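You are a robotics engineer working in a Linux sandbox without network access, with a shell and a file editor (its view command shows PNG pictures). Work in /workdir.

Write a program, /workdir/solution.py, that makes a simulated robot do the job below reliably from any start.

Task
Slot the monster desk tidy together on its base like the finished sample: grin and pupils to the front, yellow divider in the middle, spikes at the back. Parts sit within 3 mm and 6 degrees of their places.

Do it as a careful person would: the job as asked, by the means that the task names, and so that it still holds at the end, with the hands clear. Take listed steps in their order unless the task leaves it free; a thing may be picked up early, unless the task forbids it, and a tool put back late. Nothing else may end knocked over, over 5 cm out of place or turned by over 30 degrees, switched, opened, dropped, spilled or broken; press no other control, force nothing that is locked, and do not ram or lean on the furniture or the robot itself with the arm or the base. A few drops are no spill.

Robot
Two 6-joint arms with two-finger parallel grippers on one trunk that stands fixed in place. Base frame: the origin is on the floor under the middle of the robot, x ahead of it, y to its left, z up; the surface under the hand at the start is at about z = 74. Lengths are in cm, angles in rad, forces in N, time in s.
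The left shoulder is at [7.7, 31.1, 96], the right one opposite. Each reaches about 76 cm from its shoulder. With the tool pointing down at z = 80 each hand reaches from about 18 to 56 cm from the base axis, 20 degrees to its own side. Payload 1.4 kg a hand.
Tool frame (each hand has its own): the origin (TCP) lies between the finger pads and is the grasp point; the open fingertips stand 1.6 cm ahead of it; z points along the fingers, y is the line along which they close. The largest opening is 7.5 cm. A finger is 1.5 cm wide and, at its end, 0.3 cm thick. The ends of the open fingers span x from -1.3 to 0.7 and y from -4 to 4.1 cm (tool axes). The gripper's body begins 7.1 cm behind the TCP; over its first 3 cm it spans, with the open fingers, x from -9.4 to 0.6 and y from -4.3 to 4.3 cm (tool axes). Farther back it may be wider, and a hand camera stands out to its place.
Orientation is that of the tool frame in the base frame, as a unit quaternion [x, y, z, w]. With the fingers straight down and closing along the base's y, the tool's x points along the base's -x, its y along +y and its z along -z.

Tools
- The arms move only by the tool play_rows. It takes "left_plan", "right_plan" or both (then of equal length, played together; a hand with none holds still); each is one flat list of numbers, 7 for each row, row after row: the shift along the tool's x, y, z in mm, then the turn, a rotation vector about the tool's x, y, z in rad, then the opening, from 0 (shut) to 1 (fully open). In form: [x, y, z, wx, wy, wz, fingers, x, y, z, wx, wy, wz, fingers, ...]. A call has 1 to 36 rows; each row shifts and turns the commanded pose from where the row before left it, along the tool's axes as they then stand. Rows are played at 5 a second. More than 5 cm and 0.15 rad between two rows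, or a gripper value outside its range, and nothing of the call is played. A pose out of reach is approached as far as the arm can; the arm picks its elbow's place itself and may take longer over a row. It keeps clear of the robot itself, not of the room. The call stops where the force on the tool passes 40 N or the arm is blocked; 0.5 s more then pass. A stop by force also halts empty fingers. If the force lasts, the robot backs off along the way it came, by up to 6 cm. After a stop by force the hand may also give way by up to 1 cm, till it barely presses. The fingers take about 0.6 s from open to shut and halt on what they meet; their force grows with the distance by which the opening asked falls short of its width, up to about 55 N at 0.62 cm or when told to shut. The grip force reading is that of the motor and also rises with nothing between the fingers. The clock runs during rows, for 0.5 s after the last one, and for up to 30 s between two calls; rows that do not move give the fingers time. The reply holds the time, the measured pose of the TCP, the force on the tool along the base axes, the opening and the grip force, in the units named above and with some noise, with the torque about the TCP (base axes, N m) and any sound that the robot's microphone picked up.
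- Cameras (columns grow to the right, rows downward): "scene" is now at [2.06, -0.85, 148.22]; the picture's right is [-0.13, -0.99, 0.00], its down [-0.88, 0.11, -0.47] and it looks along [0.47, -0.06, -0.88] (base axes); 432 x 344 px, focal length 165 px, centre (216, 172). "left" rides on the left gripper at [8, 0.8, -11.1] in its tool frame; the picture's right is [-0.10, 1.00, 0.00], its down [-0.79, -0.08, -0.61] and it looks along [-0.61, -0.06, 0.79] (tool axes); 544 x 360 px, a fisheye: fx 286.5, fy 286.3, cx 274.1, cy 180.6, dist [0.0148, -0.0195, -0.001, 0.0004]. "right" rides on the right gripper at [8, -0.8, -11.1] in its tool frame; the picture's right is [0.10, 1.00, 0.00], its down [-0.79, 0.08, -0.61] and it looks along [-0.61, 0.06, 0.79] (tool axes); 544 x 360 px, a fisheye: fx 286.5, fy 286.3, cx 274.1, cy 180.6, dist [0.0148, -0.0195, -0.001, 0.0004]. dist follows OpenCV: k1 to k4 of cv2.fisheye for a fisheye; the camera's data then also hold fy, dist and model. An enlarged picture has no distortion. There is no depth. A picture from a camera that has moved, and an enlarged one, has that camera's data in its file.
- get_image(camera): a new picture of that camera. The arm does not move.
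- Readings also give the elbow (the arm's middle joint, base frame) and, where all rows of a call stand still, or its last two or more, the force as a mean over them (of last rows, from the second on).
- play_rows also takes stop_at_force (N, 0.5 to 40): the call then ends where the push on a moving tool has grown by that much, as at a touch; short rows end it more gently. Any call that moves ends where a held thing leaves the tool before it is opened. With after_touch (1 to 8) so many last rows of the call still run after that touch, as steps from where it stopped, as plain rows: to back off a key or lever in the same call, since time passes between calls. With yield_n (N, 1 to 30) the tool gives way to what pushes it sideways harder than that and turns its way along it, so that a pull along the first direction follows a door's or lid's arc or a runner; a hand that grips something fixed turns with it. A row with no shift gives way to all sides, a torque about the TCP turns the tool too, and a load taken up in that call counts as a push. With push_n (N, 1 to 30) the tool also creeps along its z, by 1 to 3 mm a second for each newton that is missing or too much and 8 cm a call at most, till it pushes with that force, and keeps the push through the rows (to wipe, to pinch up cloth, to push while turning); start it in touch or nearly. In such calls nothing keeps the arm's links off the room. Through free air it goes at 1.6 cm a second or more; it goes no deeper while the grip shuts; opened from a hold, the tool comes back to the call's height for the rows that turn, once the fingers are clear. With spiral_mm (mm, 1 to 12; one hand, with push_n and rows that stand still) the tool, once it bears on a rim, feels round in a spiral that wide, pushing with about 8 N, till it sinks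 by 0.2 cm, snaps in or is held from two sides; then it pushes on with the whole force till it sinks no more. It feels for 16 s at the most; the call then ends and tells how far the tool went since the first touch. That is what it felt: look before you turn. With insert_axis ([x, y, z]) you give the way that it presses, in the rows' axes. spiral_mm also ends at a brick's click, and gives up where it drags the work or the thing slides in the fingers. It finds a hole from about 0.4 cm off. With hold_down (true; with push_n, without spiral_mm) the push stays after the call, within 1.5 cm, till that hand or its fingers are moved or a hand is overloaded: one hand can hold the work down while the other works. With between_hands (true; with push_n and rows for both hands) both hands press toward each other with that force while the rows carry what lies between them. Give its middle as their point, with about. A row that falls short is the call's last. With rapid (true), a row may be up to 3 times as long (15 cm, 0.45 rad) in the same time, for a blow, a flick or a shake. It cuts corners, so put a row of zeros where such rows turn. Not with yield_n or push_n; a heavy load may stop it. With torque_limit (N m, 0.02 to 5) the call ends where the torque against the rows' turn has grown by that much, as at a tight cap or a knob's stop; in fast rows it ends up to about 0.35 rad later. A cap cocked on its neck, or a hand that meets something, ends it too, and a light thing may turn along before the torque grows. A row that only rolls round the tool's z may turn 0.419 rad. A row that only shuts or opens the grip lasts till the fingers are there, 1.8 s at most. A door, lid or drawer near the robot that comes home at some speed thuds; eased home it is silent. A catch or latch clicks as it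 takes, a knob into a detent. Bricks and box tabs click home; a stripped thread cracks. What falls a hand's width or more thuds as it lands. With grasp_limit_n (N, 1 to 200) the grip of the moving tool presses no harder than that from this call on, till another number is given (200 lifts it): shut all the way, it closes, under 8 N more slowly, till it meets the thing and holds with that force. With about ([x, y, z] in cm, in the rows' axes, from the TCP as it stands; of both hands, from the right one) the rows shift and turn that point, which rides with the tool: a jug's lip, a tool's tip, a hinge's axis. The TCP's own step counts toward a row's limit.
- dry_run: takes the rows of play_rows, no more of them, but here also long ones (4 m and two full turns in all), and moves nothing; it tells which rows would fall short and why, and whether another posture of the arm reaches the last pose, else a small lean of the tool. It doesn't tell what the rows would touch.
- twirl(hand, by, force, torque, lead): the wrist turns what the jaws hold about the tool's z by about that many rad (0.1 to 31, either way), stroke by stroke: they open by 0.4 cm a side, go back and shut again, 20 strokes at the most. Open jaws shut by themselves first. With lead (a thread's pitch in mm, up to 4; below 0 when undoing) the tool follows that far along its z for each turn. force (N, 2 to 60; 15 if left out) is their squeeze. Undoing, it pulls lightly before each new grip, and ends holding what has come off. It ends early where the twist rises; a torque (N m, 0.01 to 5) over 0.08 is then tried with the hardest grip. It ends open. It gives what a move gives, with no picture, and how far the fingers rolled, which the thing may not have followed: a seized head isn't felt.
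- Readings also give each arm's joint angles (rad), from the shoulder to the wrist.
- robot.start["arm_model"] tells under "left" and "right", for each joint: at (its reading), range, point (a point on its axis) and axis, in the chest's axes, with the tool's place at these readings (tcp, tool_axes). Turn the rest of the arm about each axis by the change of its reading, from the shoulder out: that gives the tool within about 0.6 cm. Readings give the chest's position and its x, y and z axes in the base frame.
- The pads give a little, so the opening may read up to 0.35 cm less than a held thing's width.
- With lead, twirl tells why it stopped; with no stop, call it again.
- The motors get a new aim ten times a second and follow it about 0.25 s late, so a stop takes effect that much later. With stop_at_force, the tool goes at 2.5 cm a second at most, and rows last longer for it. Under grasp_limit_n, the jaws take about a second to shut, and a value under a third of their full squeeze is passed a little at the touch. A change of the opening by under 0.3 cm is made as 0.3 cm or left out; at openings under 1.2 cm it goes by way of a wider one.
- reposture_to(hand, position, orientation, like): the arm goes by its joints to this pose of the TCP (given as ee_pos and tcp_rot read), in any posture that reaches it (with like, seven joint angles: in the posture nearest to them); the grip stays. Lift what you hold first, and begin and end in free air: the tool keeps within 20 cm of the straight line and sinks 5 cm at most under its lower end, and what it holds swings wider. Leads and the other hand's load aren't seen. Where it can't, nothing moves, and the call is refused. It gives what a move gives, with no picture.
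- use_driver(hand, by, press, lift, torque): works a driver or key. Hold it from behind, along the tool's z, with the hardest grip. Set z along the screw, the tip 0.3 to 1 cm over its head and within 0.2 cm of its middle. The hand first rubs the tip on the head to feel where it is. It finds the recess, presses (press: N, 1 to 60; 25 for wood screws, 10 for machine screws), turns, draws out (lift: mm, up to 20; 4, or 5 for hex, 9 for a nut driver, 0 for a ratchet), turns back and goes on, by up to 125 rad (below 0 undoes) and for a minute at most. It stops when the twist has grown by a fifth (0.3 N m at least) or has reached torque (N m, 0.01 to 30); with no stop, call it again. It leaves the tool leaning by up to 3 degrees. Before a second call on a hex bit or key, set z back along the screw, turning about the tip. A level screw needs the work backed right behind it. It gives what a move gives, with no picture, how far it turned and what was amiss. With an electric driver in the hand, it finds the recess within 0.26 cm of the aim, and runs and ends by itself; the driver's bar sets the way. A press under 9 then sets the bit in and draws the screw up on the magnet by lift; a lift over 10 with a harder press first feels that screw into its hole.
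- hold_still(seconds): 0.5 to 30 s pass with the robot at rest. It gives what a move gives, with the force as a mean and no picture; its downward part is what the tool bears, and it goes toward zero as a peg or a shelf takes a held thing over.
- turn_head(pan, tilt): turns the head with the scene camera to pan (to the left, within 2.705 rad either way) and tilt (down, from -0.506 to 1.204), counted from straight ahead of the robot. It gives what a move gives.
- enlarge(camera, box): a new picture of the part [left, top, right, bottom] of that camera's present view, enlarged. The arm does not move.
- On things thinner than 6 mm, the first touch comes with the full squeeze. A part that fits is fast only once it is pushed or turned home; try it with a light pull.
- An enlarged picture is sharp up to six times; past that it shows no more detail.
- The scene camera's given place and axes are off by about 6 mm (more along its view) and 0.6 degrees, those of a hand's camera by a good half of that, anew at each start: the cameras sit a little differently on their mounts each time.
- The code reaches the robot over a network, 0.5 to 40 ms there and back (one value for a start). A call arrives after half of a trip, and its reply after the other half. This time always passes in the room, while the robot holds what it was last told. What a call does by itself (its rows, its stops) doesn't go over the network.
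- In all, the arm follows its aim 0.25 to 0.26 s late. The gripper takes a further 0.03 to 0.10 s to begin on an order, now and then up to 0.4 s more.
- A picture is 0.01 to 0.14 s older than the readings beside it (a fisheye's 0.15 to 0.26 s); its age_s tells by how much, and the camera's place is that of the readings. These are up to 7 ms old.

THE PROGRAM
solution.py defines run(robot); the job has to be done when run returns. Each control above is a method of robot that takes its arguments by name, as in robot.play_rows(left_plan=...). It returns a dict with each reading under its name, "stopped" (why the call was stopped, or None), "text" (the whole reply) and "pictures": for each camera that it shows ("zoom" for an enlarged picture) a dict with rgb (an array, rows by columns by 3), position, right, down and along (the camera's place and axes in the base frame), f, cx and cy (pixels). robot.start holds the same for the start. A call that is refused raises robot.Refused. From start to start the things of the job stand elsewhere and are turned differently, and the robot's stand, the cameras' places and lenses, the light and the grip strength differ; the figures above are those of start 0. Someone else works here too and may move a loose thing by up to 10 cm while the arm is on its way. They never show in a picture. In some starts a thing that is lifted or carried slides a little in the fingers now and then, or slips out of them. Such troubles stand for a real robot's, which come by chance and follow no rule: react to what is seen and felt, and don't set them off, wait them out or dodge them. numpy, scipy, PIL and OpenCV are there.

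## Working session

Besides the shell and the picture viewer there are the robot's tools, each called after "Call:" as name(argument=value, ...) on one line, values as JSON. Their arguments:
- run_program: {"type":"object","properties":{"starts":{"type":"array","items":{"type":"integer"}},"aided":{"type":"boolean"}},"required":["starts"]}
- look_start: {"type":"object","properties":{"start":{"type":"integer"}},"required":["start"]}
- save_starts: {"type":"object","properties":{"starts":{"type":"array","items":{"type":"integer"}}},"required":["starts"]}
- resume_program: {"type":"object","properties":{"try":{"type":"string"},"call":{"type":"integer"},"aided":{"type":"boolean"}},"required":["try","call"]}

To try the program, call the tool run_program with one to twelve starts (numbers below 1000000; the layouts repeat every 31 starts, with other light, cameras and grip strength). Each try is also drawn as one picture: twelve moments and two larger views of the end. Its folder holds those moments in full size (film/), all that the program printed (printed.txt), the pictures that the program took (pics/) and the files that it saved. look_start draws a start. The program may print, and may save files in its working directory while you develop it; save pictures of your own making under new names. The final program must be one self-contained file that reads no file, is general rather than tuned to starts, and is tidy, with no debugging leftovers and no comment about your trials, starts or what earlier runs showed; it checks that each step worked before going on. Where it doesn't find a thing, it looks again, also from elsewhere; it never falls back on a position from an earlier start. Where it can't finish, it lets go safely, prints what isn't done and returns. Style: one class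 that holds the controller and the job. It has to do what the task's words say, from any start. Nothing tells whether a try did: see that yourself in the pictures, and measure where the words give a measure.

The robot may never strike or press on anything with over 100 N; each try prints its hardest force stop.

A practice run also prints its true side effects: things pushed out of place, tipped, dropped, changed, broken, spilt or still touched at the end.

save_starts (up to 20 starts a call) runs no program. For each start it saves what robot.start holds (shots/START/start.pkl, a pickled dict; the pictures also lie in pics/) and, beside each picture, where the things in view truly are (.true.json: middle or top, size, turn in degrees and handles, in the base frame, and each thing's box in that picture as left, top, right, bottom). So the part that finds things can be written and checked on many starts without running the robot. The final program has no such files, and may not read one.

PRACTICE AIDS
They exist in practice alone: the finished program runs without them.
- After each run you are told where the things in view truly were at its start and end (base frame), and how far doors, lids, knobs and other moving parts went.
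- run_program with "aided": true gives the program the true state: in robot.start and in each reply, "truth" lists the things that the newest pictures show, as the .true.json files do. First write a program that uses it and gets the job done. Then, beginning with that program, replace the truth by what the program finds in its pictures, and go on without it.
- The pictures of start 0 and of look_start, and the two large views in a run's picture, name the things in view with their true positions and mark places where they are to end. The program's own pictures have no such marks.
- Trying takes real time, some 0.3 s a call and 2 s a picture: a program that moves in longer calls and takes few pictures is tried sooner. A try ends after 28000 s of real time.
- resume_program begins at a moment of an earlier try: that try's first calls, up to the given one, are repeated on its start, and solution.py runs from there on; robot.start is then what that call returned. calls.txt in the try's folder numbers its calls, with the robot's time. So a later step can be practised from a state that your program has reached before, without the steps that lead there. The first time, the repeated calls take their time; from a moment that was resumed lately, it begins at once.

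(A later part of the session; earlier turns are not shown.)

```bash
cd /workdir && cat src/70_job.py
```

```text
    # ---------------------------------------------------------------- handling

    def approach(self, hand, body, grasp):
        """Brings the open fingers round a part, looking again on the way."""
        hold = self.holds([grasp], taking=True)[0]
        self.play(hand, opening=grasp.opening, still=1)
        self.travel(hand, self.backed_off(body.pose @ hold))
        for back in (4.5, 2.9) if grasp.firm else (4.5, 2.0, 0.9):
            self.steer(hand, self.backed_off(body.pose @ hold, back), min(0.2, back / 14), 2)
            if not self.look(hand, body):
                if not body.holder:
                    self.examine(body)
                raise Trouble(f"the {body.kind} is not where it was")
        self.steer(hand, self.backed_off(body.pose @ hold, back), back / 12, 3)
        if self.steer(hand, body.pose @ hold, 0.12, 3) > 0.7:
            raise Trouble(f"the {hand} hand cannot get at the {body.kind}")

    def take(self, hand, body, grasp):
        """Picks a part up, or takes it from the other hand.

        A leaning pinch pulls the soft arm aside and cocks the panel in its stand. It is kept
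        light, and the hand is brought back before it lifts.
        """
        self.approach(hand, body, grasp)
        pose, tool = body.pose, self.tool(hand)
        self.play(hand, opening=0, still=6, grasp_limit_n=LIGHT_GRIP if grasp.lean else GRIP_FORCE)
        if abs(self.arms[hand].width - grasp.width + 0.1) > 0.35 + 2 * abs(grasp.lean):
            self.play(hand, opening=grasp.opening, still=3)
            self.unsettle(body, 0.3, 3.0)
            raise Trouble(f"the {hand} hand missed the {body.kind}")
        if body.holder:
            self.release(body, self.centred(hand, pose, grasp), doubt(0.05, 0.5), hand)
            self.unsettle(body, 0.15, 1.5)
            return
        if grasp.lean:
            self.steer(hand, tool, 0.35, 2)
        doubts = doubt(0.04, 0.4 if grasp.firm else 1.5)
        self.assume(body, self.centred(hand, pose, grasp), doubts, hand)
        self.unsettle(body, 0.15, 1.4)
        if self.steer(hand, shift(z=LIFT) @ tool, 0.6, 3) > 1.5:
            self.release(body, pose, doubt(0.3, 4.0))
            self.examine(body)
            raise Trouble(f"the {body.kind} sticks")
        if grasp.lean:
            self.play(hand, still=5, grasp_limit_n=GRIP_FORCE)

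    def centred(self, hand, pose, grasp):
        """A part's pose once the fingers have squared it up between their pads."""
        tool = self.tool(hand)
        closing = (pose @ grasp.pose)[:3, 1]
        pose = turn(np.cross(closing, tool[:3, 1]), tool[:3, 3]) @ pose
        return shift(*tool[:3, 1] * ((tool - pose @ grasp.pose)[:3, 3] @ tool[:3, 1])) @ pose

    def carrier(self, body, pose):
        """The tool pose at which a held part has this pose."""
        return pose @ inverse(body.pose) @ self.tool(body.holder)

    def watch(self, body, cameras):
        """Sees how the held part stands now; it may have slid since the last look.

        The holding hand sees it edge on, so a watching hand has the say on where it has slid to.
        """
        for hand in cameras:
            if hand != body.holder:
                self.unsettle(body, 0.1, 0.7)
            self.look(hand, body, self.base, seeking=hand != body.holder or len(cameras) == 1)

    def post_watcher(self, body, goal, height):
        """Brings the other hand's camera to face the held part; returns the cameras to go by."""
        hand, other = body.holder, OTHER[body.holder]
        tools = [self.carrier(body, shift(z=z) @ goal) for z in (0, height / 2, height)]
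        angles = self.solve(hand, np.array(tools + [self.backed_off(tools[0])]))[0]
        points = np.vstack([place(shift(z=height / 2) @ goal, skin([body.shape.box], 2.5)),
                            place(self.base.pose, self.base.shape.box.corners + 0.1 * Z)])
        across = unit(self.carrier(body, goal)[:3, 1] * (1, 1, 0))
        path = self.way_to_view(other, points, [0.6 * Z + across, 0.6 * Z - across], others=angles)
        if path is None:
            return [hand]
        self.move(other, path)
        return [other, hand]

    def lower(self, body, goal, mouths, cameras):
        """Lowers the held part step by step till it bears on something; returns its height.

        The goal is asked for anew at each step, unless the part may be dragging it along.
        Above the mouth of a joint the part waits till it is lined up. The soft arm presses by
        as much as it lags behind its orders; that strain is taken out at the end, or the hand
        would spring as it lets go.
        """
        arm, hand, lag, waits = self.arms[body.holder], body.holder, 0.0, 0
        feet, strain = body.shape.box.corners * (1, 0, 0), np.zeros(6)
        for _ in range(50):
            if lag < 0.4:
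                aim = goal()
            height = body.pose[2, 3] - aim[2, 3]
            pressed = lag > PRESS * (1 if np.abs(height - np.r_[mouths, 0]).min() < 0.45 else 2)
            if pressed or cameras and height < -0.8:
                break
            error = length(place(shift(z=height) @ aim - body.pose, feet) * (1, 1, 0.3)).max()
            ahead = [height - mouth for mouth in mouths if mouth < height + 0.2]
            step = np.clip(0.45 * ahead[0], 0.35, 2.0) if ahead else np.clip(height, 0.6, 2.0)
            if ahead and 0.15 < ahead[0] < 0.7 and error > 0.13 and waits < 4 and cameras:
                step, waits = 0.05, waits + 1
            elif step > 0.5:
                waits = 0
            level = arm.reading[2, 3]
            path = self.line(hand, self.carrier(body, shift(z=height - step) @ aim))
            self.move(hand, path)
            short, sunk = gap(arm_chain(hand, path[-1])[0], arm.reading), level - arm.reading[2, 3]
            lag = max(short[2] + (lag if sunk < 0.3 else min(lag, 0.2)), 0)
            if height - sunk < mouths[0] + 0.25 or lag > 0.8:
                strain = strain + short
                self.jostle(0.02 + 0.1 * lag, 0.1 + 0.4 * lag)
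            near = any(0 < height - sunk - mouth < 1.5 for mouth in mouths)
            self.watch(body, cameras if near else cameras[:1])
        self.play(hand, self.line(hand, stepped(self.tool(hand), EASING * strain)), still=1)
        return height

    def release(self, body, pose, doubts, taker=None):
        """Lets a part go, which then settles near this pose, and draws the hand back."""
        hand, grasp = body.holder, GRASPS[body.kind][self.present_grasp(body)]
        self.play(hand, opening=self.arms[hand].width + 0.45, still=3)
        if grasp.firm:
            self.play(hand, opening=grasp.opening + 1.5 * (body.kind == "side"), still=2)
        self.assume(body, pose, doubts, taker)
        self.move(hand, self.line(hand, self.backed_off(self.tool(hand))))

    def draw_near(self, side, seat_pose):
        """Slides a base that is hard to reach towards the robot by its first, still held, side."""
        hand, ways = side.holder, np.arange(0.1, MAX_DRAG, 0.2)
        points = place(self.base.pose, skin(self.base.shape.solids, 1.0)) - ways[:, None, None] * X
        others = [body for body in self.besides(side) if body.kind not in ("base", *FURNITURE)]
        free = self.distances(points, np.zeros(points.shape[1]), others) > 1.5
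        way = ways[np.logical_and.accumulate(free)].max(initial=0)
        grip = inverse(side.pose) @ self.base.pose
        self.steer(hand, shift(-way) @ self.tool(hand), 0.6, 1)
        self.assume(self.base, side.pose @ grip, self.resting(0.3, 2, 0.05, 0.3)(self.base.pose))
        self.look(hand, self.base)
        self.steer(hand, self.carrier(side, seat_pose()), 0.15, 2)

    def insert(self, seat, way, body):
        """Puts the held part into its seat."""
        hand, (mouths, bearers) = body.holder, JOINTS[body.kind]

        def goal():
            return self.seat_pose(seat) @ way

        hover = mouths[0] + 3.0
        if length(gap(body.pose, goal())[:2]) > 2:
            self.look(hand, body)
            self.travel(hand, self.carrier(body, shift(z=hover) @ goal()))
        cameras = self.post_watcher(body, goal(), hover)
        self.unsettle(body, 0.3, 2.0)
        self.watch(body, cameras)
        for _ in range(5):
            base_gone = self.base.support < 0.3 and len(self.base.spots) > 60
            if base_gone or not all(map(self.occupant, bearers)):
                raise Trouble(f"what should bear the {body.kind} is out of place")
            if -0.8 < self.lower(body, goal, mouths, cameras) < 0.15 * (1 + mouths[-1]):
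                break
            self.move(hand, self.line(hand, shift(z=2.5) @ self.tool(hand)))
            self.jostle(0.15, 1.0)
            for bearer in bearers:
                self.look(hand, self.misfit(bearer).body)
            self.watch(body, cameras[::-1])
        else:
            if body.kind == "eye":
                self.put_away(body)
            raise Trouble(f"the {body.kind} does not go in")
        if self.base.pose[0, 3] > HANDY_X and len(self.assembly()) == 1:
            self.draw_near(body, goal)
        self.release(body, body.pose, doubt(0.12, (4.0 if body.kind == "side" else 1.5, 1.5, 1.5)))
        seen = [self.look(camera, body) and body.support > 0.55 for camera in cameras]
        if not all(seen):
            self.examine(body)
        self.check(seat)

    def check(self, seat):
        """Whether a seat is filled; a part that seems a little off gets two more looks.

        The second look starts from the seat itself, in case a wrong edge misled the first.
        """
        for afresh in (False, True):
            fit = self.misfit(seat)
            if fit.distance < 1.5 and not fit.body.holder and not self.occupant(seat):
                if afresh:
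                    self.fasten(fit.body, fit.home, SEATED_DOUBT)
                self.examine(fit.body)
        if self.occupant(seat):
            self.fasten(self.occupant(seat), self.misfit(seat).home, SEATED_DOUBT)
        return bool(self.occupant(seat))

    def set_down(self, pose, rest, body):
        """Leaves the held part on the board at a pose, from which it settles into its rest."""
        hand = body.holder
        self.look(hand, body)
        self.travel(hand, self.carrier(body, shift(z=LIFT) @ pose))
        self.lower(body, lambda: pose, (0.3,), [])
        self.release(body, rest, self.resting(0.4, 5, 0.05, 1.5)(rest))
        self.look(hand, body)
        self.examine(body)

    def hand_over(self, grasp, body):
        """Passes the held panel to the other hand, which takes it by this grasp."""
        giver = body.holder
        self.look(giver, body)
        pose = self.meeting(body, giver, inverse(body.pose) @ self.tool(giver), grasp)
        if pose is None:
            raise Trouble("the hands cannot meet")
        self.travel(giver, self.carrier(body, pose))
        self.unsettle(body, 0.2, 2.0)
        self.look(giver, body)
        self.steer(giver, self.carrier(body, pose), 0.5, 1)
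        self.take(OTHER[giver], body, grasp)

    def carry_out(self, moves):
        """Makes the cheapest of these moves; tells whether there was a possible one."""
        move = min(moves, key=lambda move: move.cost, default=Record(cost=np.inf))
        if np.isinf(move.cost):
            return False
        self.park(OTHER[move.hand])
        if not move.body.holder:
            self.take(move.hand, move.body, move.grasp)
        move.action(move.body)
        return True

    def put_away(self, body):
        """Leaves a part on a free spot of the board, if that can be done."""
        ends = [left for left, _ in self.stopovers(body)]
        self.carry_out([self.cheapest(body, self.origin(body), ends)])

    # ---------------------------------------------------------------- the job

    def survey(self):
        """Looks the table over with the head and checks what is known; returns that view."""
        for hand in sorted(HANDS, key=lambda hand: bool(self.load(hand))):
            self.park(hand)
        self.read(self.robot.turn_head(pan=0.0, tilt=1.05))
        view = self.head_view(WORK_AREA[:3, 3], (64, 124))
        if self.base:
            self.follow_base(view)
            self.review(view)
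        else:
            self.find_set_up(view)
        return view

    def calibrate(self, hand):
        """Learns an arm's errors from a view of the base and of its own fingertips."""
        points = place(self.base.pose, 1.2 * self.base.shape.box.corners + Z)
        path = self.way_to_view(hand, points, [(-1, HANDS[hand], 1.6)], margin=3.9)
        if path is not None:
            self.move(hand, path)
        view = self.hand_view(hand, points, 360)
        self.observe(view)
        self.fit(view, [self.arms[hand].gripper])
        self.park(hand)

    def seek(self, kind):
        """Looks for missing parts where the head sees a hint of them, then all over."""
        sweep = [(x, y, 1) for x in (0, 18, -18, 36, -36) for y in (11, -9)]
        self.look_for(kind, [*self.hints(self.survey(), kind)[:4], *place(self.board.pose, sweep)])

    def advance(self, seat):
        """Makes one move towards filling a seat."""
        kind = SEATS[seat][0]
        if self.check(seat):
            return
        if self.missing(kind):
            self.seek(kind)
        fit = self.misfit(seat)
        bodies = [fit.body] if fit.distance < 3 else self.loose(kind)
        if not self.carry_out([self.plan(body, seat) for body in bodies]):
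            for body in filter(None, map(self.load, HANDS)):
                self.put_away(body)
            for body in bodies:
                if not body.holder:
                    self.examine(body)
            raise Trouble(f"no {kind} can be brought to its place")

    def shut_in(self, eye):
        """Whether an eye will be hard to fetch once the panels are in their seats."""
        bodies = self.bodies
        self.bodies = [body for body in bodies if body.kind not in PANEL_COLOURS] + [
            self.fixture(kind, self.base.pose @ pose)
            for kind, pose in SEATS.values() if kind != "eye"]
        cost, self.bodies = self.plan(eye, "left eye").cost, bodies
        return cost > 12

    def fetch_eyes(self):
        """Brings eyes out from behind the base while that can still be done."""
        for eye in self.loose("eye"):
            if eye.pose[0, 3] > self.base.pose[0, 3] and self.shut_in(eye):
                self.put_away(eye)

    def confirm(self):
        """Checks the finished tidy from the front, once from each side."""
        points = place(self.base.pose, SHAPES["sample"].box.corners)
        for side in (1, -1):
            view = self.view_of(points, [self.base.pose[:3, :3] @ (0.5 * side, -1, 1)], 300)
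            self.jostle(0.05, 0.3)
            self.review(view)
            for eye in self.named("eye"):
                self.pupil_seen(view, eye)

    def open_seats(self):
        return [seat for seat in SEATS if not self.base or not self.occupant(seat)]

    def take_stock(self):
        """Finds the base and every part, and looks again since things may be moved meanwhile."""
        view = self.survey()
        if not self.base:
            self.find_set_up(self.view_of(place(WORK_AREA, SHAPES["board"].box.corners), [Z], 360))
        if not self.base:
            raise Trouble("the base was not found")
        if not self.calibrated:
            spots = self.hints(view, "eye")[:3]
            for hand in HANDS:
                self.calibrate(hand)
            self.calibrated = True
            self.look_for("eye", spots)
            self.survey()
        for kind in filter(self.missing, (*PANEL_COLOURS, "eye")):
            self.seek(kind)

    def work(self):
        """Takes stock, fills the open seats in turn and checks the result."""
        self.take_stock()
        for _ in range(MAX_MOVES):
            if not self.open_seats():
                self.confirm()
            if not self.open_seats():
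                return
            seat = self.open_seats()[0]
            if SEATS[seat][0] != "eye" and not any(map(self.load, HANDS)):
                self.fetch_eyes()
            self.advance(seat)
            if self.occupant(seat):
                self.setbacks = 0
        raise Trouble("the parts do not stay in their places")

    def run(self):
        """Does the job, starting afresh after a setback, and leaves the hands empty and clear."""
        troubles = (Trouble, self.robot.Refused, np.linalg.LinAlgError)
        for _ in range(MAX_ATTEMPTS):
            try:
                self.work()
                break
            except troubles as trouble:
                print(f"Setback: {trouble}.")
                self.setbacks += 1
        for hand in HANDS:
            with contextlib.suppress(*troubles):
                if self.load(hand):
                    self.put_away(self.load(hand))
            with contextlib.suppress(*troubles):
                self.park(hand)
        left = self.open_seats()
        print(f"Not done: {', '.join(left)}." if left else "The desk tidy is complete.")
```

```bash
cd /workdir && cat src/50_motion.py src/60_plan.py
```

```text
    # ---------------------------------------------------------------- moving

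    def play(self, hand, path=(), opening=None, still=0, **options):
        """Moves an arm by the steps between its reading and these joint readings."""
        arm = self.arms[hand]
        arm.opening = arm.opening if opening is None else opening
        fingers, pose, rows = np.clip(arm.opening / MAX_OPENING, 0, 1), arm.reading, []
        for goal in arm_chain(hand, np.reshape(path, (-1, 6)))[0]:
            step, pose = gap(np.eye(4), inverse(pose) @ goal), goal
            count = int(max(length(step[:3]) / 4.8, length(step[3:]) / 0.145)) + 1
            step /= count
            rows += [[*10 * step[:3] @ turn(i * step[3:])[:3, :3], *step[3:], fingers]
                     for i in range(count)]
        rows += [[0] * 6 + [fingers]] * still
        for first in range(0, len(rows), 36):
            plan = {hand + "_plan": np.ravel(rows[first:first + 36]).tolist()}
            if self.read(self.robot.play_rows(**plan, **options))["stopped"]:
                return False
        return True

    def move(self, hand, path):
        """Plays a path and makes sure that nothing was met or lost on it."""
        arm, load, free = self.arms[hand], self.load(hand), self.play(hand, path, still=1)
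        if not free:
            self.play(hand, still=4)
        if load and arm.width < 0.25:
            self.forget(load)
            raise Trouble(f"the {load.kind} slipped out of the {hand} hand")
        if not free or length(gap(arm.reading, arm_chain(hand, path[-1])[0])[:3]) > 3.5:
            raise Trouble(f"the {hand} hand was stopped on its way")

    def line(self, hand, goal, pitch=0.7):
        """The joint readings along a straight way to a tool pose."""
        start = self.tool(hand)
        step = gap(start, goal)
        count = int(max(length(step[:3]) / pitch, length(step[3:]) / 0.06)) + 1
        tools = [stepped(start, share * step) for share in np.arange(1, count + 1) / count]
        angles, slack = self.solve(hand, np.array(tools))
        if slack.min() < -0.03:
            raise Trouble(f"the {hand} hand cannot reach its goal")
        return angles

    def steer(self, hand, goal, tolerance=0.1, tries=3):
        """Brings the tool to a nearby pose, going by the readings; returns what is left."""
        for attempt in range(tries + 1):
            error = gap(self.tool(hand), goal)
            left = max(length(error[:3]), 8 * length(error[3:]))
            if left < tolerance or attempt == tries:
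                return left
            self.move(hand, self.line(hand, goal))

    @staticmethod
    def distances(points, radii, bodies, limit=4.0):
        """For sets of balls, how far each set stays from the bodies, up to a limit."""
        least = np.full(len(points), limit)
        low, high = points.min(axis=1), points.max(axis=1)
        for body in bodies:
            middle = place(body.pose, body.shape.middle)
            sets = np.flatnonzero(length(np.clip(middle, low, high) - middle)
                                  < body.shape.radius + radii.max() + limit)
            local = place(inverse(body.pose), points[sets])
            apart = np.maximum(body.shape.low - local, local - body.shape.high).max(axis=-1) - radii
            which, ball = np.nonzero(apart < least[sets, None])
            for piece in body.shape.solids if len(which) else ():
                heights = local[which, ball] @ piece.planes[:, :3].T + piece.planes[:, 3]
                np.minimum.at(least, sets[which], heights.max(axis=1) - radii[ball])
        return least

    def clearance(self, hand, angles, opening, bodies, others=None, load=None):
        """How far an arm at these joint readings keeps from bodies and from the robot."""
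        true = angles + self.estimate[self.arms[hand].slot[:6]]
        tools = self.trunk(hand) @ arm_chain(hand, true)[0]
        probes, balls = gripper_probes(round(opening, 1)), arm_balls(hand, angles)
        if load:
            points = place(inverse(self.tool(hand)) @ load.pose, skin(load.shape.solids, 1.0))
            probes = np.vstack([probes, np.c_[points, np.zeros(len(points))]])
        from_upper_arm = length(balls[:, 11:, None] - balls[:, None, :4]) - HAND_BALLS[:, 3:]
        gaps = [self.distances(place(tools, probes[:, :3]), probes[:, 3], bodies),
                self.distances(balls[:, 6:11], np.full(5, LINK_RADIUS), bodies),
                (length(np.maximum(balls[..., ::2] - PLATFORM_EDGE, 0)) - BALL_RADII).min(axis=1),
                (length(balls[..., :2] - (NECK_X, 0)) - BALL_RADII).min(axis=1) - NECK_RADIUS,
                from_upper_arm.min(axis=(1, 2)) - 6.0]
        for other in [self.arms[OTHER[hand]].angles] if others is None else others:
            gaps.append(room_between(balls, arm_balls(OTHER[hand], other[None])[0], KEEP_OUT))
        return np.min(gaps, axis=0)

    def obstacles(self, hand):
        """All that an arm has to keep off; a missing panel may stand anywhere on the board."""
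        bodies = self.besides(self.load(hand)) + [self.arms[OTHER[hand]].gripper]
        if any(map(self.missing, PANEL_COLOURS)):
            bodies.append(self.fixture("unknown", self.board.pose if self.board else WORK_AREA))
        return bodies

    def route(self, hand, goal, effort=400):
        """A free path of joint readings to the goal, or None; it is grown from both ends."""
        arm, load, bodies = self.arms[hand], self.load(hand), self.obstacles(hand)
        ends = np.array([arm.angles, goal])
        margins = self.clearance(hand, ends, arm.width, bodies, load=load)
        margins = np.minimum(margins - 0.15, 0.7 * margins)
        spots = arm_chain(hand, ends)[0][:, :3, 3]

        def leg(start, end):
            return np.linspace(start, end, int(np.abs((end - start) * JOINT_PACE).max()) + 2)[1:]

        def free(start, end, care):
            path = leg(start, end)
            away = np.maximum(length(arm_chain(hand, path)[0][:, None, :3, 3] - spots) - 1, 0)
            needed = np.minimum((margins + 0.2 * care * away).min(axis=1), 2 * care)
            parts = [part for part in np.array_split(np.arange(len(path)), 3) if len(part)]
            return all((self.clearance(hand, path[part], arm.width, bodies, load=load)
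                        > needed[part]).all() for part in parts)

        trees = [[[end]] for end in ends]
        for count in range(effort):
            tree, others, care = trees[count % 2], trees[1 - count % 2], 1 - count / 700
            branch = tree[self.random.integers(len(tree)) * (self.random.random() < 0.6)]
            if count:
                wildness = min(count / 40, 1) * self.random.random()
                lift = self.random.uniform(2, 10) * (Z + wildness * self.random.normal(size=3))
                stop = arm_angles(hand, shift(*lift) @ arm_chain(hand, branch[-1])[0])[0]
                stop += self.random.normal(0, 0.25 * wildness, 6)
                stop = np.clip(stop, *(JOINT_RANGE + (0.03, -0.03)).T)
                slack = arm_angles(hand, arm_chain(hand, stop)[0])[1]
                if slack < 0 or not free(branch[-1], stop, care):
                    continue
                branch = branch + [stop]
                tree.append(branch)
            other = others[self.random.integers(len(others))]
            if free(branch[-1], other[-1], care):
                stops = (branch + other[::-1])[::1 - count % 2 * 2]
                legs = [leg(start, end) for start, end in zip(stops, stops[1:])]
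                return np.vstack([np.vstack([way[:3], way[3:-3:2], way[3:][-3:], way[-1:]])
                                  for way in legs])
        return None

    def withdraw(self, hand):
        """Draws a hand that is among things straight out from them."""
        load, tool = self.load(hand), self.tool(hand)
        tools = [shift(z=way) @ tool if load else self.backed_off(tool, way)
                 for way in np.arange(0, 12, 0.7)]
        angles, slack = self.solve(hand, np.array(tools))
        room = self.clearance(hand, angles, self.arms[hand].width, self.besides(load), [], load)
        count = np.argmax((room > 0.6) | (slack < 0))
        if count:
            self.move(hand, angles[1:count + 1])

    def travel(self, hand, goal):
        """Takes the tool to a pose by a free path."""
        angles = self.solve(hand, goal)[0]
        if np.abs(angles - self.arms[hand].angles).max() > 0.03:
            self.withdraw(hand)
            path = self.route(hand, angles)
            if path is None:
                raise Trouble(f"the {hand} hand has no free way")
            self.move(hand, path)

    def park(self, hand):
        if length(self.tool(hand)[:3, 3] - PARKING[hand]) > 4:
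            self.travel(hand, shift(*PARKING[hand]) @ TOOL_DOWN)

    # ---------------------------------------------------------------- looking

    def hand_view(self, hand, points, least=200):
        """A hand camera's picture, enlarged round these points."""
        lens = self.arms[hand].lens
        size = np.array(lens["rgb"].shape[1::-1])
        local = place(inverse(self.tool(hand) @ self.eyepoint(hand)), points)
        angles = np.arctan2(length(local[:, :2]), local[:, 2])
        pixels = (lens["cx"], lens["cy"]) + lens["f"] * angles[:, None] * unit(local[:, :2])
        pixels = np.clip(pixels, (50, 0), size - (50, 0))
        low, high = pixels.min(axis=0), pixels.max(axis=0)
        half = np.clip((high - low).max() + 30, least, size[1]) / 2
        middle = np.clip((low + high) / 2, half, size - half)
        box = np.clip(np.round([middle - half, middle + half]), 0, size)
        reply = self.robot.enlarge(camera=hand, box=box.ravel().tolist())
        zoom = self.read(reply)["pictures"]["zoom"]
        return self.make_view(hand, zoom["rgb"], zoom["f"], (zoom["cx"], zoom["cy"]))

    def observe(self, view, focus=None):
        """Folds a view into the estimate; tells whether the body in focus is there.

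        Should that body not fit, it is sought in a wider range.
        """
        bodies, before = self.named("eye") + self.landmarks(), self.snapshot()
        self.fit(view, bodies)
        sure = [body for body in bodies if len(body.spots) < 20 or body.support > 0.35]
        if len(sure) < len(bodies):
            self.restore(before, view)
            self.fit(view, sure)
        if focus is None or focus.support > 0.6:
            return True
        count, support, after = len(focus.spots), focus.support, self.snapshot()
        for scale in (1, 3):
            self.restore(before, view)
            self.fit(view, [body for body in sure if body is not focus])
            self.unsettle(focus, 0.35 * scale, 3.5 * scale)
            self.fit(view, [focus])
            if focus.support > max(support + 0.3, 0.65) and len(focus.spots) > 0.6 * count:
                return True
        self.restore(after, view)
        focus.support = support
        return support > 0.3

    def unsettle(self, body, cm, degrees):
        """Allows for a body having slid between the fingers, or on what it rests on."""
        if body.holder:
            closing = np.abs(body.pose[:3, :3].T @ self.tool(body.holder)[:3, 1])
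            self.loosen(body.slot, doubt(cm * (1.05 - closing), degrees * (0.1 + closing)))
        else:
            self.loosen(body.slot, self.resting(cm, degrees, 0.4 * cm, 0.7 * degrees)(body.pose))

    def assembly(self):
        """The base and what stands on it."""
        return [body for body in self.named("base", "eye", *PANEL_COLOURS)
                if not body.holder and length(gap(self.base.pose, body.pose)[:2]) < 6.5]

    def jostle(self, cm, degrees):
        """Allows for the assembly having been pushed, and for unbraced sides having tipped."""
        rates = np.zeros((len(self.estimate), 6))
        for body in self.assembly():
            rates[body.slot] = adjoint(inverse(body.pose) @ self.base.pose)
            if body.kind == "side" and not self.occupant("divider"):
                self.loosen(body.slot, doubt(0, (degrees, 0, 0)))
        self.covariance += rates * doubt((cm, cm, 0), (0, 0, degrees)) ** 2 @ rates.T

    def look(self, hand, body, *more, seeking=True):
        corners = np.vstack([place(part.pose, part.shape.box.corners) for part in (body, *more)])
        return self.observe(self.hand_view(hand, corners), body if seeking else None)

    def way_to_view(self, hand, points, towards, distances=(24, 29, 37, 46), others=None,
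                    margin=2.5):
        """A path to where the camera sees the points from near a given direction, or None."""
        arm, load, spot = self.arms[hand], self.load(hand), points.mean(axis=0)
        headings, pitches = np.meshgrid(np.arange(24) * np.pi / 12, np.arange(18, 85, 13) * DEGREE)
        outward, sideways = arm_plane(headings.ravel())
        sights = link(np.pi / 2 + pitches.ravel(), outward)
        cameras = np.array([frame(side, np.cross(sight, side), sight, spot)
                            for sight, side in zip(sights, sideways)])
        mounts = np.array([shift(z=-distance) @ turn(Z * roll * np.pi / 6) @ turn(-X * aim * DEGREE)
                           @ inverse(self.eyepoint(hand)) for distance in distances
                           for roll in range(12) for aim in (10, 20)])
        tools = (cameras[:, None] @ mounts).reshape(-1, 4, 4)
        angles, slack = self.solve(hand, tools)
        turned = np.arccos(np.clip(-sights @ unit(np.array(towards)).T, -1, 1)).min(axis=1)
        costs = np.repeat(turned, len(mounts)) + 0.06 * length(angles - arm.angles)
        costs += np.tile(0.015 * length(mounts[:, :3, 3]), len(cameras))
        order = [i for i in np.argsort(costs) if slack[i] > 0.25]
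        bodies, found, tries = self.obstacles(hand), [], 0
        screens = [body for body in bodies if body.kind != "unknown"]
        riders = [(body.shape, inverse(self.tool(hand)) @ body.pose)
                  for body in (arm.gripper, load) if body]
        for first in range(0, len(order), 50):
            batch = np.array(order[first:first + 50])
            room = self.clearance(hand, angles[batch], arm.width, bodies, others, load)
            for i in batch[room > margin]:
                own = [Record(shape=outer, pose=tools[i] @ pose) for outer, pose in riders]
                camera = (tools[i] @ self.eyepoint(hand))[:3, 3]
                found.append((costs[i] + 2 * self.hidden(points, camera, screens + own).mean(), i))
            bound = costs[batch[-1]] if len(batch) == 50 else np.inf
            while found and (len(found) > 120 or min(found)[0] < bound):
                best, tries = min(found)[1], tries + 1
                path = self.route(hand, angles[best], 60)
                if path is not None or tries > 8:
                    return path
                found = [entry for entry in found if length(angles[entry[1]] - angles[best]) > 0.5]
        return None

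    # ---------------------------------------------------------------- planning
    # A part goes from station to station. Each station has a cost for each hand and grasp.

    @staticmethod
    def backed_off(tools, distance=4.5):
        """The tool poses from which these are approached: from above, then along the fingers."""
        closing, ahead, tools = tools[..., :3, 1], tools[..., :3, 2], tools.copy()
        upward, straight = Z - closing[..., 2:] * closing, min(distance, 2.0)
        tools[..., :3, 3] += (distance - straight) * unit(upward - ahead) - straight * ahead
        return tools

    @staticmethod
    def holds(grasps, taking=False):
        """The tool's poses in a part's axes while it takes the part, or once it carries it."""
        return np.array([turn(X * grasp.lean, grasp.pose[:3, 3]) @ grasp.pose
                         if taking and grasp.lean else grasp.pose for grasp in grasps])

    def present_grasp(self, body):
        """The number of the grasp that is most like the way in which a part is held."""
        errors = self.holds(GRASPS[body.kind]) - inverse(body.pose) @ self.tool(body.holder)
        return ((errors * (5, 5, 5, 1)) ** 2).sum(axis=(1, 2)).argmin()

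    def station(self, body, pose, rise, action=None):
        """A pose at which a part is left by this action or, without one, is taken."""
        tools, costs = pose @ self.holds(GRASPS[body.kind], taking=not action), []
        corners = np.array([(x, y, z) for x, z in ((-9.6, -5.2), (10.5, -9.7)) for y in (-4, 4)])
        headroom = place(tools, corners)[..., 2].min(axis=1) - TABLE_Z
        stops = np.array([tools, shift(z=rise) @ tools, self.backed_off(tools)])
        for hand in HANDS:
            slack = (self.solve(hand, stops)[1] + [[0], [0.02], [0.04]]).min(axis=0)
            cost = (6 * np.maximum(0.2 - slack, 0) + 50 * np.maximum(0.08 - slack, 0)
                    + 0.12 * np.maximum(6 - headroom, 0)
                    + self.setbacks * self.random.random(len(tools)))
            costs.append(np.where((slack > 0.03) & (headroom > 0), cost, np.inf))
        return Record(pose=pose, tools=tools, costs=np.array(costs), checked=set(), action=action,
                      taker=None)

    @staticmethod
    def in_hand(body, side, index):
        """The station of a part that one hand holds by this grasp."""
        costs = np.full((2, len(GRASPS[body.kind])), np.inf)
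        costs[side, index] = 0
        return Record(costs=costs, checked={(side, index)})

    def origin(self, body):
        if body.holder:
            return self.in_hand(body, list(HANDS).index(body.holder), self.present_grasp(body))
        return self.station(body, body.pose, LIFT)

    def is_free(self, body, station, side, index):
        """Whether a grasp at a station was checked before; if not, it gets its full cost now."""
        if (side, index) in station.checked:
            return True
        station.checked.add((side, index))
        hand, grasp = list(HANDS)[side], GRASPS[body.kind][index]
        if station.taker:
            if self.meeting(body, hand, grasp.pose, station.taker) is None:
                station.costs[side, index] = np.inf
            return False
        tools = np.array([self.backed_off(station.tools[index], back) for back in (0, 1.5, 3, 4.5)])
        angles = self.solve(hand, tools)[0]
        least, own = (self.clearance(hand, angles, grasp.opening, bodies, []).min()
                      for bodies in (self.besides(body), [self.fixture(body.kind, station.pose)]))
        clear = min(least, own) > (0.1 if grasp.firm else -0.15 - 0.08 * min(self.setbacks, 2))
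        station.costs[side, index] += 1.5 * max(0.6 - least, 0) if clear else np.inf
        return False

    def free_spots(self, body, count):
        """Places on the board with room round them and within good reach."""
        grid = np.stack(np.meshgrid(np.arange(-37, 38, 2), np.arange(-12, 13, 2), [0]), -1)
        spots = place(self.board.pose, grid.reshape(-1, 3))
        others = [other for other in self.besides(body) if other.kind not in FURNITURE]
        room = self.distances(spots[:, None] + 1.5 * Z, np.zeros(1), others, 11.0)
        reaches = [np.abs(length(spots - SHOULDER * (1, side, 1)) - 40) for side in HANDS.values()]
        merit, chosen = room - 0.25 * np.min(reaches, axis=0), []
        for _ in range(count):
            chosen.append(spots[merit.argmax()])
            merit[length(spots - chosen[-1]) < 14] = -np.inf
        return chosen

    def stopovers(self, body):
        """Pairs of stations at which a part can be set down and taken anew.

        An eye may be let go at a slant, from which it settles by itself, or upside down.
        """
        pairs, ways, slants = [], STEADY_RESTS, [0]
        if body.kind == "eye":
            ways, slants = ways + EYE_RESTS[-1:], np.array([0, 9, -9, 18, -18]) * DEGREE
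        for spot, way in itertools.product(self.free_spots(body, 3), ways):
            for rest in self.headings(way, 30):
                rest = self.grounded(body, shift(*spot) @ rest, BOARD_Z)
                taken = self.station(body, rest, LIFT)
                for slant in slants:
                    pose = self.grounded(body, rest @ turn(X * slant), BOARD_Z)
                    action = functools.partial(self.set_down, pose, rest)
                    left = self.station(body, pose, LIFT, action)
                    left.costs += 3.0 - 0.5 * rest[2, 2] + 5 * abs(slant)
                    pairs.append((left, taken))
        return pairs

    def relays(self, body):
        """Pairs of stations at which one hand passes a panel to the other."""
        grasps, pairs = GRASPS[body.kind], []
        balls = place(self.holds(grasps), HAND_BALLS[:, :3])
        for index, grasp in enumerate(grasps):
            if grasp.firm and not grasp.lean:
                room = room_between(balls, balls[index], HAND_BALLS[:, 3])
                for side in (0, 1):
                    costs = np.full((2, len(grasps)), np.inf)
                    costs[side, room > 1] = 2.5 + 0.5 * np.maximum(3 - room[room > 1], 0)
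                    pairs.append((Record(costs=costs, checked=set(), taker=grasp,
                                         action=functools.partial(self.hand_over, grasp)),
                                  self.in_hand(body, 1 - side, index)))
        return pairs

    def meeting(self, body, giver, hold, grasp):
        """A pose in the air at which a held panel can be taken by the other hand, or None."""
        poses = np.tile(np.eye(4), (4000, 1, 1))
        poses[:, :3, :3] = Rotation.from_quat(self.random.normal(size=(len(poses), 4))).as_matrix()
        poses[:, :3, 3] = self.random.uniform((30, -10, 94), (48, 10, 106), (len(poses), 3))
        poses = poses @ shift(*-body.shape.middle)
        angles, slack, merit = {}, 0.35, 0
        for hand, tools in ((giver, poses @ hold), (OTHER[giver], poses @ grasp.pose)):
            angles[hand], margin = self.solve(hand, np.array([tools, self.backed_off(tools)]))
            slack, merit = np.minimum(slack, margin.min(axis=0)), merit - 0.1 * tools[:, 2, 2]
        for i in [i for i in np.argsort(-slack - merit) if slack[i] > 0.12][:20]:
            if all(self.clearance(hand, angles[hand][:, i], grasp.opening, self.besides(body),
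                                  angles[OTHER[hand]][:1, i]).min() > 0.8 for hand in HANDS):
                return poses[i]
        return None

    def cheapest(self, body, start, ends, stops=()):
        """The cost and the first move of the cheapest chain of up to four moves."""
        busy = [[np.inf if self.load(hand) and body.holder != hand else 0] for hand in HANDS]
        effort = np.array(busy) + [grasp.cost for grasp in GRASPS[body.kind]]

        def best(taken, onward):
            costs = taken.costs + onward.costs
            side, index = divmod(costs.argmin(), costs.shape[1])
            end, later = onward.choices[onward.which[side, index]]
            return costs[side, index], [(taken, end, side, index), *later]

        for _ in range(1500):
            choices, costs = [(end, []) for end in ends], [end.costs for end in ends]
            for level in range(4 if stops else 1):
                onward = Record(choices=choices[:], costs=np.min(costs, 0) + effort,
                                which=np.argmin(costs, 0))
                del choices[len(ends):], costs[len(ends):]
                for left, taken in stops if level < 3 else ():
                    cost, chain = best(taken, onward)
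                    if np.isfinite(cost):
                        choices.append((left, chain))
                        costs.append(left.costs + cost)
            cost, chain = best(start, onward)
            if np.isinf(cost):
                break
            if all([self.is_free(body, station, side, index)
                    for *stations, side, index in chain for station in stations]):
                _, end, side, index = chain[0]
                return Record(cost=cost, body=body, hand=list(HANDS)[side], action=end.action,
                              grasp=GRASPS[body.kind][index])
        return Record(cost=np.inf)

    def plan(self, body, seat):
        """The next move that brings a part nearer to its seat."""
        start = self.origin(body)
        ends = [self.station(body, self.seat_pose(seat) @ way, JOINTS[body.kind][0][0] + 2.5,
                             functools.partial(self.insert, seat, way))
                for way in self.ways_round(body)]
        for end in ends:
            end.costs[:, [not grasp.firm for grasp in GRASPS[body.kind]]] = np.inf
        move = self.cheapest(body, start, ends)
        if move.cost > 4:
            stops = self.stopovers(body) if body.kind == "eye" else self.relays(body)
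            move = self.cheapest(body, start, ends, stops)
        return move

    @staticmethod
    def ways_round(body):
        return [np.eye(4)] if body.kind in ("face", "eye") else [np.eye(4), HALF_TURN]

    def seat_pose(self, seat):
        """Where a seat is, going by the base and by how the parts that bear it stand."""
        kind, pose = SEATS[seat]
        pose, (mouths, bearers) = self.base.pose @ pose, JOINTS[kind]
        joint, fits = place(pose, Z * mouths[-1]), map(self.misfit, bearers)
        drifts = [place(fit.body.pose @ inverse(fit.home), joint) - joint
                  for fit in fits if fit.body]
        return shift(*np.clip(np.mean(drifts or [0 * Z], axis=0)[:2], -0.5, 0.5)) @ pose

    def misfit(self, seat):
        """The part nearest to a seat, its right pose there and its errors in place and angle.

        A part cannot sink through its seat, so a little of that counts as an error of sight.
        """
        kind, pose = SEATS[seat]
        pose, results = self.base.pose @ pose, [Record(body=None, distance=np.inf)]
        for body in self.named(kind):
            error = place(body.pose - pose, body.shape.middle)
            home = max((pose @ way for way in self.ways_round(body)),
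                       key=lambda home: home[:3, 0] @ body.pose[:3, 0])
            results.append(Record(body=body, home=home, angle=length(gap(home, body.pose)[3:]),
                                  distance=length(error - Z * np.clip(error[2], -0.5, 0))))
        return min(results, key=lambda result: result.distance)

    def occupant(self, seat):
        fit = self.misfit(seat)
        seated = fit.distance < 0.28 and fit.angle < 4 * DEGREE and not fit.body.holder
        return fit.body if seated else None

    def loose(self, kind):
        seated = [self.occupant(seat) for seat in SEATS]
        return [body for body in self.named(kind) if not any(body is other for other in seated)]
```

```bash
cd /workdir && cat src/20_class.py; sed -n 1,110p src/10_head.py
```

```text
class Trouble(Exception):
    """A step did not work out."""


class DeskTidyJob:
    """The controller and the job."""

    def __init__(self, robot):
        self.robot, self.readings = robot, {}
        self.random = np.random.default_rng(0)
        self.cast = {camera: np.ones(3) for camera in (*HANDS, "scene")}
        self.estimate, self.covariance = np.zeros(0), np.zeros((0, 0))
        self.head_slot = self.allot(HEAD_DOUBT)
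        self.arms = {hand: Record(slot=self.allot(ARM_DOUBT), angles=None, gripper=Record(
            kind="gripper", holder=hand, anchor=np.eye(4), slot=None)) for hand in HANDS}
        self.slots = [self.allot(np.ones(6)) for _ in ("sample", "board", "base", *SEATS)]
        self.bodies, self.base, self.board = [], None, None
        self.setbacks, self.calibrated = 0, False
        self.read(robot.start)
        for hand, arm in self.arms.items():
            arm.lens = robot.start["pictures"][hand]
            arm.mount = inverse(arm.reading) @ self.camera_pose(arm.lens)
            arm.opening = arm.width

    def read(self, reply):
        """Takes in a reply's readings; an arm's errors drift as it moves."""
        self.readings.update(reply)
        for hand, arm in self.arms.items():
            arm.reading = shift(*self.readings[hand + "_ee_pos"])
            arm.reading[:3, :3] = Rotation.from_quat(self.readings[hand + "_tcp_rot"]).as_matrix()
            arm.width = self.readings[hand + "_grip_width"]
            angles = arm_angles(hand, arm.reading)[0]
            if arm.angles is not None:
                travel = min(length(angles - arm.angles), 1.0)
                self.loosen(arm.slot, np.full(6, np.sqrt(0.0002 + 0.02 * travel) * DEGREE))
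            arm.angles, arm.gripper.shape = angles, gripper_shape(round(max(arm.width, 0), 2))
        self.refresh()
        return reply

    def named(self, *kinds):
        return [body for body in self.bodies if body.kind in kinds]

    def landmarks(self):
        return self.named("base", "sample", *PANEL_COLOURS)

    def besides(self, body):
        return [other for other in self.bodies if other is not body]

    def forget(self, body):
        self.bodies = self.besides(body)

    def load(self, hand):
        return next((body for body in self.bodies if body.holder == hand), None)

    # ---------------------------------------------------------------- the estimate
    # One Kalman filter holds the errors of the arms, the cameras and the bodies' poses.

    def allot(self, doubts):
        start = len(self.estimate)
        self.estimate = np.r_[self.estimate, np.zeros(len(doubts))]
        self.covariance = block_diag(self.covariance, np.diag(doubts ** 2))
        return np.arange(start, len(self.estimate))

    def loosen(self, slot, doubts):
        self.covariance[slot[:len(doubts)], slot[:len(doubts)]] += doubts ** 2

    def new_body(self, kind):
        spare = [slot for slot in self.slots if all(body.slot is not slot for body in self.bodies)]
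        return Record(kind=kind, shape=SHAPES[kind], slot=spare[0], holder=None, anchor=np.eye(4),
                      pose=np.eye(4))

    @staticmethod
    def fixture(kind, pose):
        """A body that is only kept clear of."""
        return Record(kind=kind, shape=SHAPES[kind], slot=None, holder=None, anchor=pose, pose=pose)

    def assume(self, body, pose, doubts, holder=None):
        """Starts a body's estimate afresh, standing in the room or riding with a hand."""
        body.holder, body.pose = holder, pose
        body.anchor = inverse(self.tool(holder)) @ pose if holder else pose
        self.estimate[body.slot] = self.covariance[body.slot] = self.covariance[:, body.slot] = 0
        self.loosen(body.slot, doubts)

    def fasten(self, body, pose, doubts):
        """Starts a body's estimate afresh, sharing the errors of the base's."""
        self.assume(body, pose, doubts)
        rates = np.eye(len(self.estimate))
        rates[body.slot] += adjoint(inverse(pose)) @ self.motion(self.base)
        self.covariance = rates @ self.covariance @ rates.T

    def trunk(self, hand):
        chest = shift(z=SHOULDER[2])
        return chest @ twist(self.estimate[self.arms[hand].slot[6:12]]) @ inverse(chest)

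    def tool(self, hand):
        """Where the tool truly is."""
        arm = self.arms[hand]
        return self.trunk(hand) @ arm_chain(hand, arm.angles + self.estimate[arm.slot[:6]])[0]

    def solve(self, hand, tools):
        """The joint readings at which the tool is truly at these poses, and their slack."""
        angles, slack = arm_angles(hand, inverse(self.trunk(hand)) @ tools)
        angles = angles - self.estimate[self.arms[hand].slot[:6]]
        return angles, np.minimum(slack, arm_angles(hand, arm_chain(hand, angles)[0])[1])

    def eyepoint(self, hand):
        """The hand camera's pose in the tool's axes."""
        arm = self.arms[hand]
        return arm.mount @ twist(self.estimate[arm.slot[12:]])

    def refresh(self, view=None, bodies=()):
        """Brings the poses of the bodies and of a view into line with the estimate."""
        tools = {hand: self.tool(hand) for hand in HANDS}
        for body in (*self.bodies, *bodies, *self.grippers()):
            step = np.eye(4) if body.slot is None else twist(self.estimate[body.slot])
            body.pose = tools.get(body.holder, np.eye(4)) @ body.anchor @ step
        if view and view.holder:
            view.pose = tools[view.holder] @ self.eyepoint(view.holder)
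        elif view:
            view.pose = view.anchor @ twist(self.estimate[view.slot])

    def grippers(self):
        return [arm.gripper for arm in self.arms.values()]

    def motion(self, thing):
        """How a body or a camera moves in the room with each of the unknowns."""
        rates = np.zeros((6, len(self.estimate)))
        if thing.holder:
            slot = self.arms[thing.holder].slot
            _, joints, axes = arm_chain(thing.holder, self.arms[thing.holder].angles
                                        + self.estimate[slot[:6]])
            rates[:, slot[:6]] = np.c_[np.cross(joints, axes), axes].T
            rates[:, slot[6:12]] = adjoint(shift(z=SHOULDER[2]))
        if thing.slot is not None:
            rates[:, thing.slot] = adjoint(thing.pose)
        return rates

    def relative_motion(self, body, other):
        return adjoint(inverse(body.pose)) @ (self.motion(body) - self.motion(other))
"""Slots the monster desk tidy together on its base.

The head camera finds the parts. Each part is then picked up by the hand that
can best reach both ends of its trip and is steered into place by fitting the
parts' outlines to the pictures of both hand cameras.

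Lengths are in cm and angles in rad; poses are 4 x 4 matrices. A part's own
axes are x across it, y from its front to its back and z up from its foot.
"""
import contextlib
import functools
import itertools
from types import SimpleNamespace as Record

import cv2
import numpy as np
from numpy.linalg import inv as inverse
from scipy.linalg import block_diag
from scipy.spatial import ConvexHull
from scipy.spatial.transform import Rotation

DEGREE = np.pi / 180
X, Y, Z = np.eye(3)
HANDS = {"left": 1, "right": -1}
OTHER = {"left": "right", "right": "left"}

# The arms.
SHOULDER = np.array([6.0, 30.0, 96.0])
SHOULDER_OFFSET, UPPER_ARM, FOREARM, ELBOW_KINK = 2.0, 26.4, 25.22, 0.24
WRIST_LINK, TOOL_LENGTH, TOOL_OFFSET = 7.39, 16.63, 4.4
JOINT_RANGE = np.array([[-2.583, 3.019], [-1.536, 2.059], [0.035, 3.054],
                        [-1.536, 1.536], [0.035, 3.107], [-2.059, 2.059]])
JOINT_PACE = np.array([32, 32, 28, 22, 22, 16])
MAX_STRETCH, MAX_OPENING, FINGERTIP = 51.0, 7.5, 1.6
TOOL_DOWN = np.diag([-1.0, 1.0, -1.0, 1.0])
# A finger's straight edge, and its sections along the tool: z, the other edge and the thickness.
FINGER_EDGE = 0.65
FINGER = [(1.55, -0.53, 0.29), (-0.2, -1.96, 0.57), (-4.2, -6.4, 2.8), (-5.2, -9.5, 3.0),
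          (-6.0, -9.5, 3.0)]
# Balls round a hand and its camera: x, y, z and radius. The robot keeps its links farther apart.
HAND_BALLS = np.array([(-4.4, 0, -12, 4.0), (-2, 2.5, -6, 4.2), (-2, -2.5, -6, 4.2),
                       (-7, 2.5, -6.5, 4.0), (-7, -2.5, -6.5, 4.0), (-0.5, 2, -0.5, 2.8),
                       (-0.5, -2, -0.5, 2.8), (3.5, 0, -13, 2.5), (8.6, 0, -11.6, 2.9)])
LINK_RADIUS = 4.8
BALL_RADII = np.r_[np.full(11, LINK_RADIUS), HAND_BALLS[:, 3]]
KEEP_OUT = np.r_[np.full(11, LINK_RADIUS + 2.0), HAND_BALLS[:, 3]]
# The trunk, with a margin: x and z of its platform's front edge, and x and radius of the neck.
PLATFORM_EDGE, NECK_X, NECK_RADIUS = (16.0, 87.0), -8.0, 12.0
MAP_SCALE, GRIP_FORCE, LIGHT_GRIP, PRESS, EASING, LIFT = 9.0, 40.0, 8.0, 1.2, 0.9, 3.6
LEANS, EYE_LEANS = np.array([4, 7, 10]) * DEGREE, np.array([16, 24]) * DEGREE
MAX_MOVES, MAX_ATTEMPTS = 25, 12
HANDY_X, MAX_DRAG = 53.3, 4.2
PARKING = {"left": (19.0, 38.0, 100.0), "right": (19.0, -46.0, 100.0)}

# The kit.
TABLE_Z, BOARD_Z = 74.0, 74.9
THICKNESS, SLOT_WIDTH, CHAMFER = 0.6, 0.68, 0.15
BASE_HEIGHT, GROOVE_DEPTH, GROOVE_X, GROOVE_LENGTH = 1.4, 0.7, 5.0, 11.35
WALL_HEIGHT, SLOT_PITCH, TAB_X, TAB_HEIGHT = 8.0, 4.0, 2.6, 1.2
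EYE_RADIUS, EYE_MIDDLE, EYE_THICKNESS = 1.68, 1.3, 1.58

# Colour classes and their typical red, green and blue.
GREY, WOOD, PURPLE, ORANGE, YELLOW, GREEN, UNKNOWN = range(7)
TINTS = np.array([[0, 0, 0], [0.72, 0.57, 0.4], [0.576, 0.389, 0.72], [0.882, 0.441, 0.168],
                  [0.773, 0.611, 0.17], [0.573, 0.764, 0.298]])
HUES, GLARE = np.array([0, 36, 274, 20, 52, 85]), 240
# The hues that are left of the paints where a sheen washes them out.
SHEEN_HUES = {WOOD: (0, 0), PURPLE: (250, 320), ORANGE: (10, 29), YELLOW: (50, 66),
              GREEN: (66, 120)}


def doubt(cm, degrees):
    """Standard errors along and about a body's own three axes."""
    return np.r_[np.ones(3) * cm, np.ones(3) * degrees * DEGREE]


# An arm's unknowns: its joints' offsets, its trunk's pose and its camera's mount.
ARM_DOUBT = np.r_[np.array([0.8, 0.7, 0.8, 2.0, 2.0, 2.6]) * DEGREE,
                  doubt(0.6, 0.7), doubt((0.3, 0.3, 0.45), 0.4)]
HEAD_DOUBT, MODEL_DOUBT = doubt((0.5, 0.5, 0.9), 0.6), doubt(0.015, 0.12)
SEATED_DOUBT = doubt((0.02, 0.02, 0.002), (0.7, 0.03, 0.2))


def shift(x=0.0, y=0.0, z=0.0):
    pose = np.eye(4)
    pose[:3, 3] = x, y, z
    return pose


def turn(vector, about=(0.0, 0.0, 0.0)):
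    pose = np.eye(4)
    pose[:3, :3] = cv2.Rodrigues(np.asarray(vector, float))[0]
    pose[:3, 3] = about - pose[:3, :3] @ about
    return pose


def frame(x_axis, y_axis, z_axis, origin):
    left, _, right = np.linalg.svd(np.array([x_axis, y_axis, z_axis], float).T)
    pose = shift(*origin)
    pose[:3, :3] = left @ right
    return pose


def place(pose, points):
    """Points carried by one pose, or by each of a stack of poses."""
    moved = np.asarray(points, float) @ np.swapaxes(pose[..., :3, :3], -1, -2)
    return moved + (pose[:3, 3] if pose.ndim == 2 else pose[:, None, :3, 3])


def gap(pose, goal):
```

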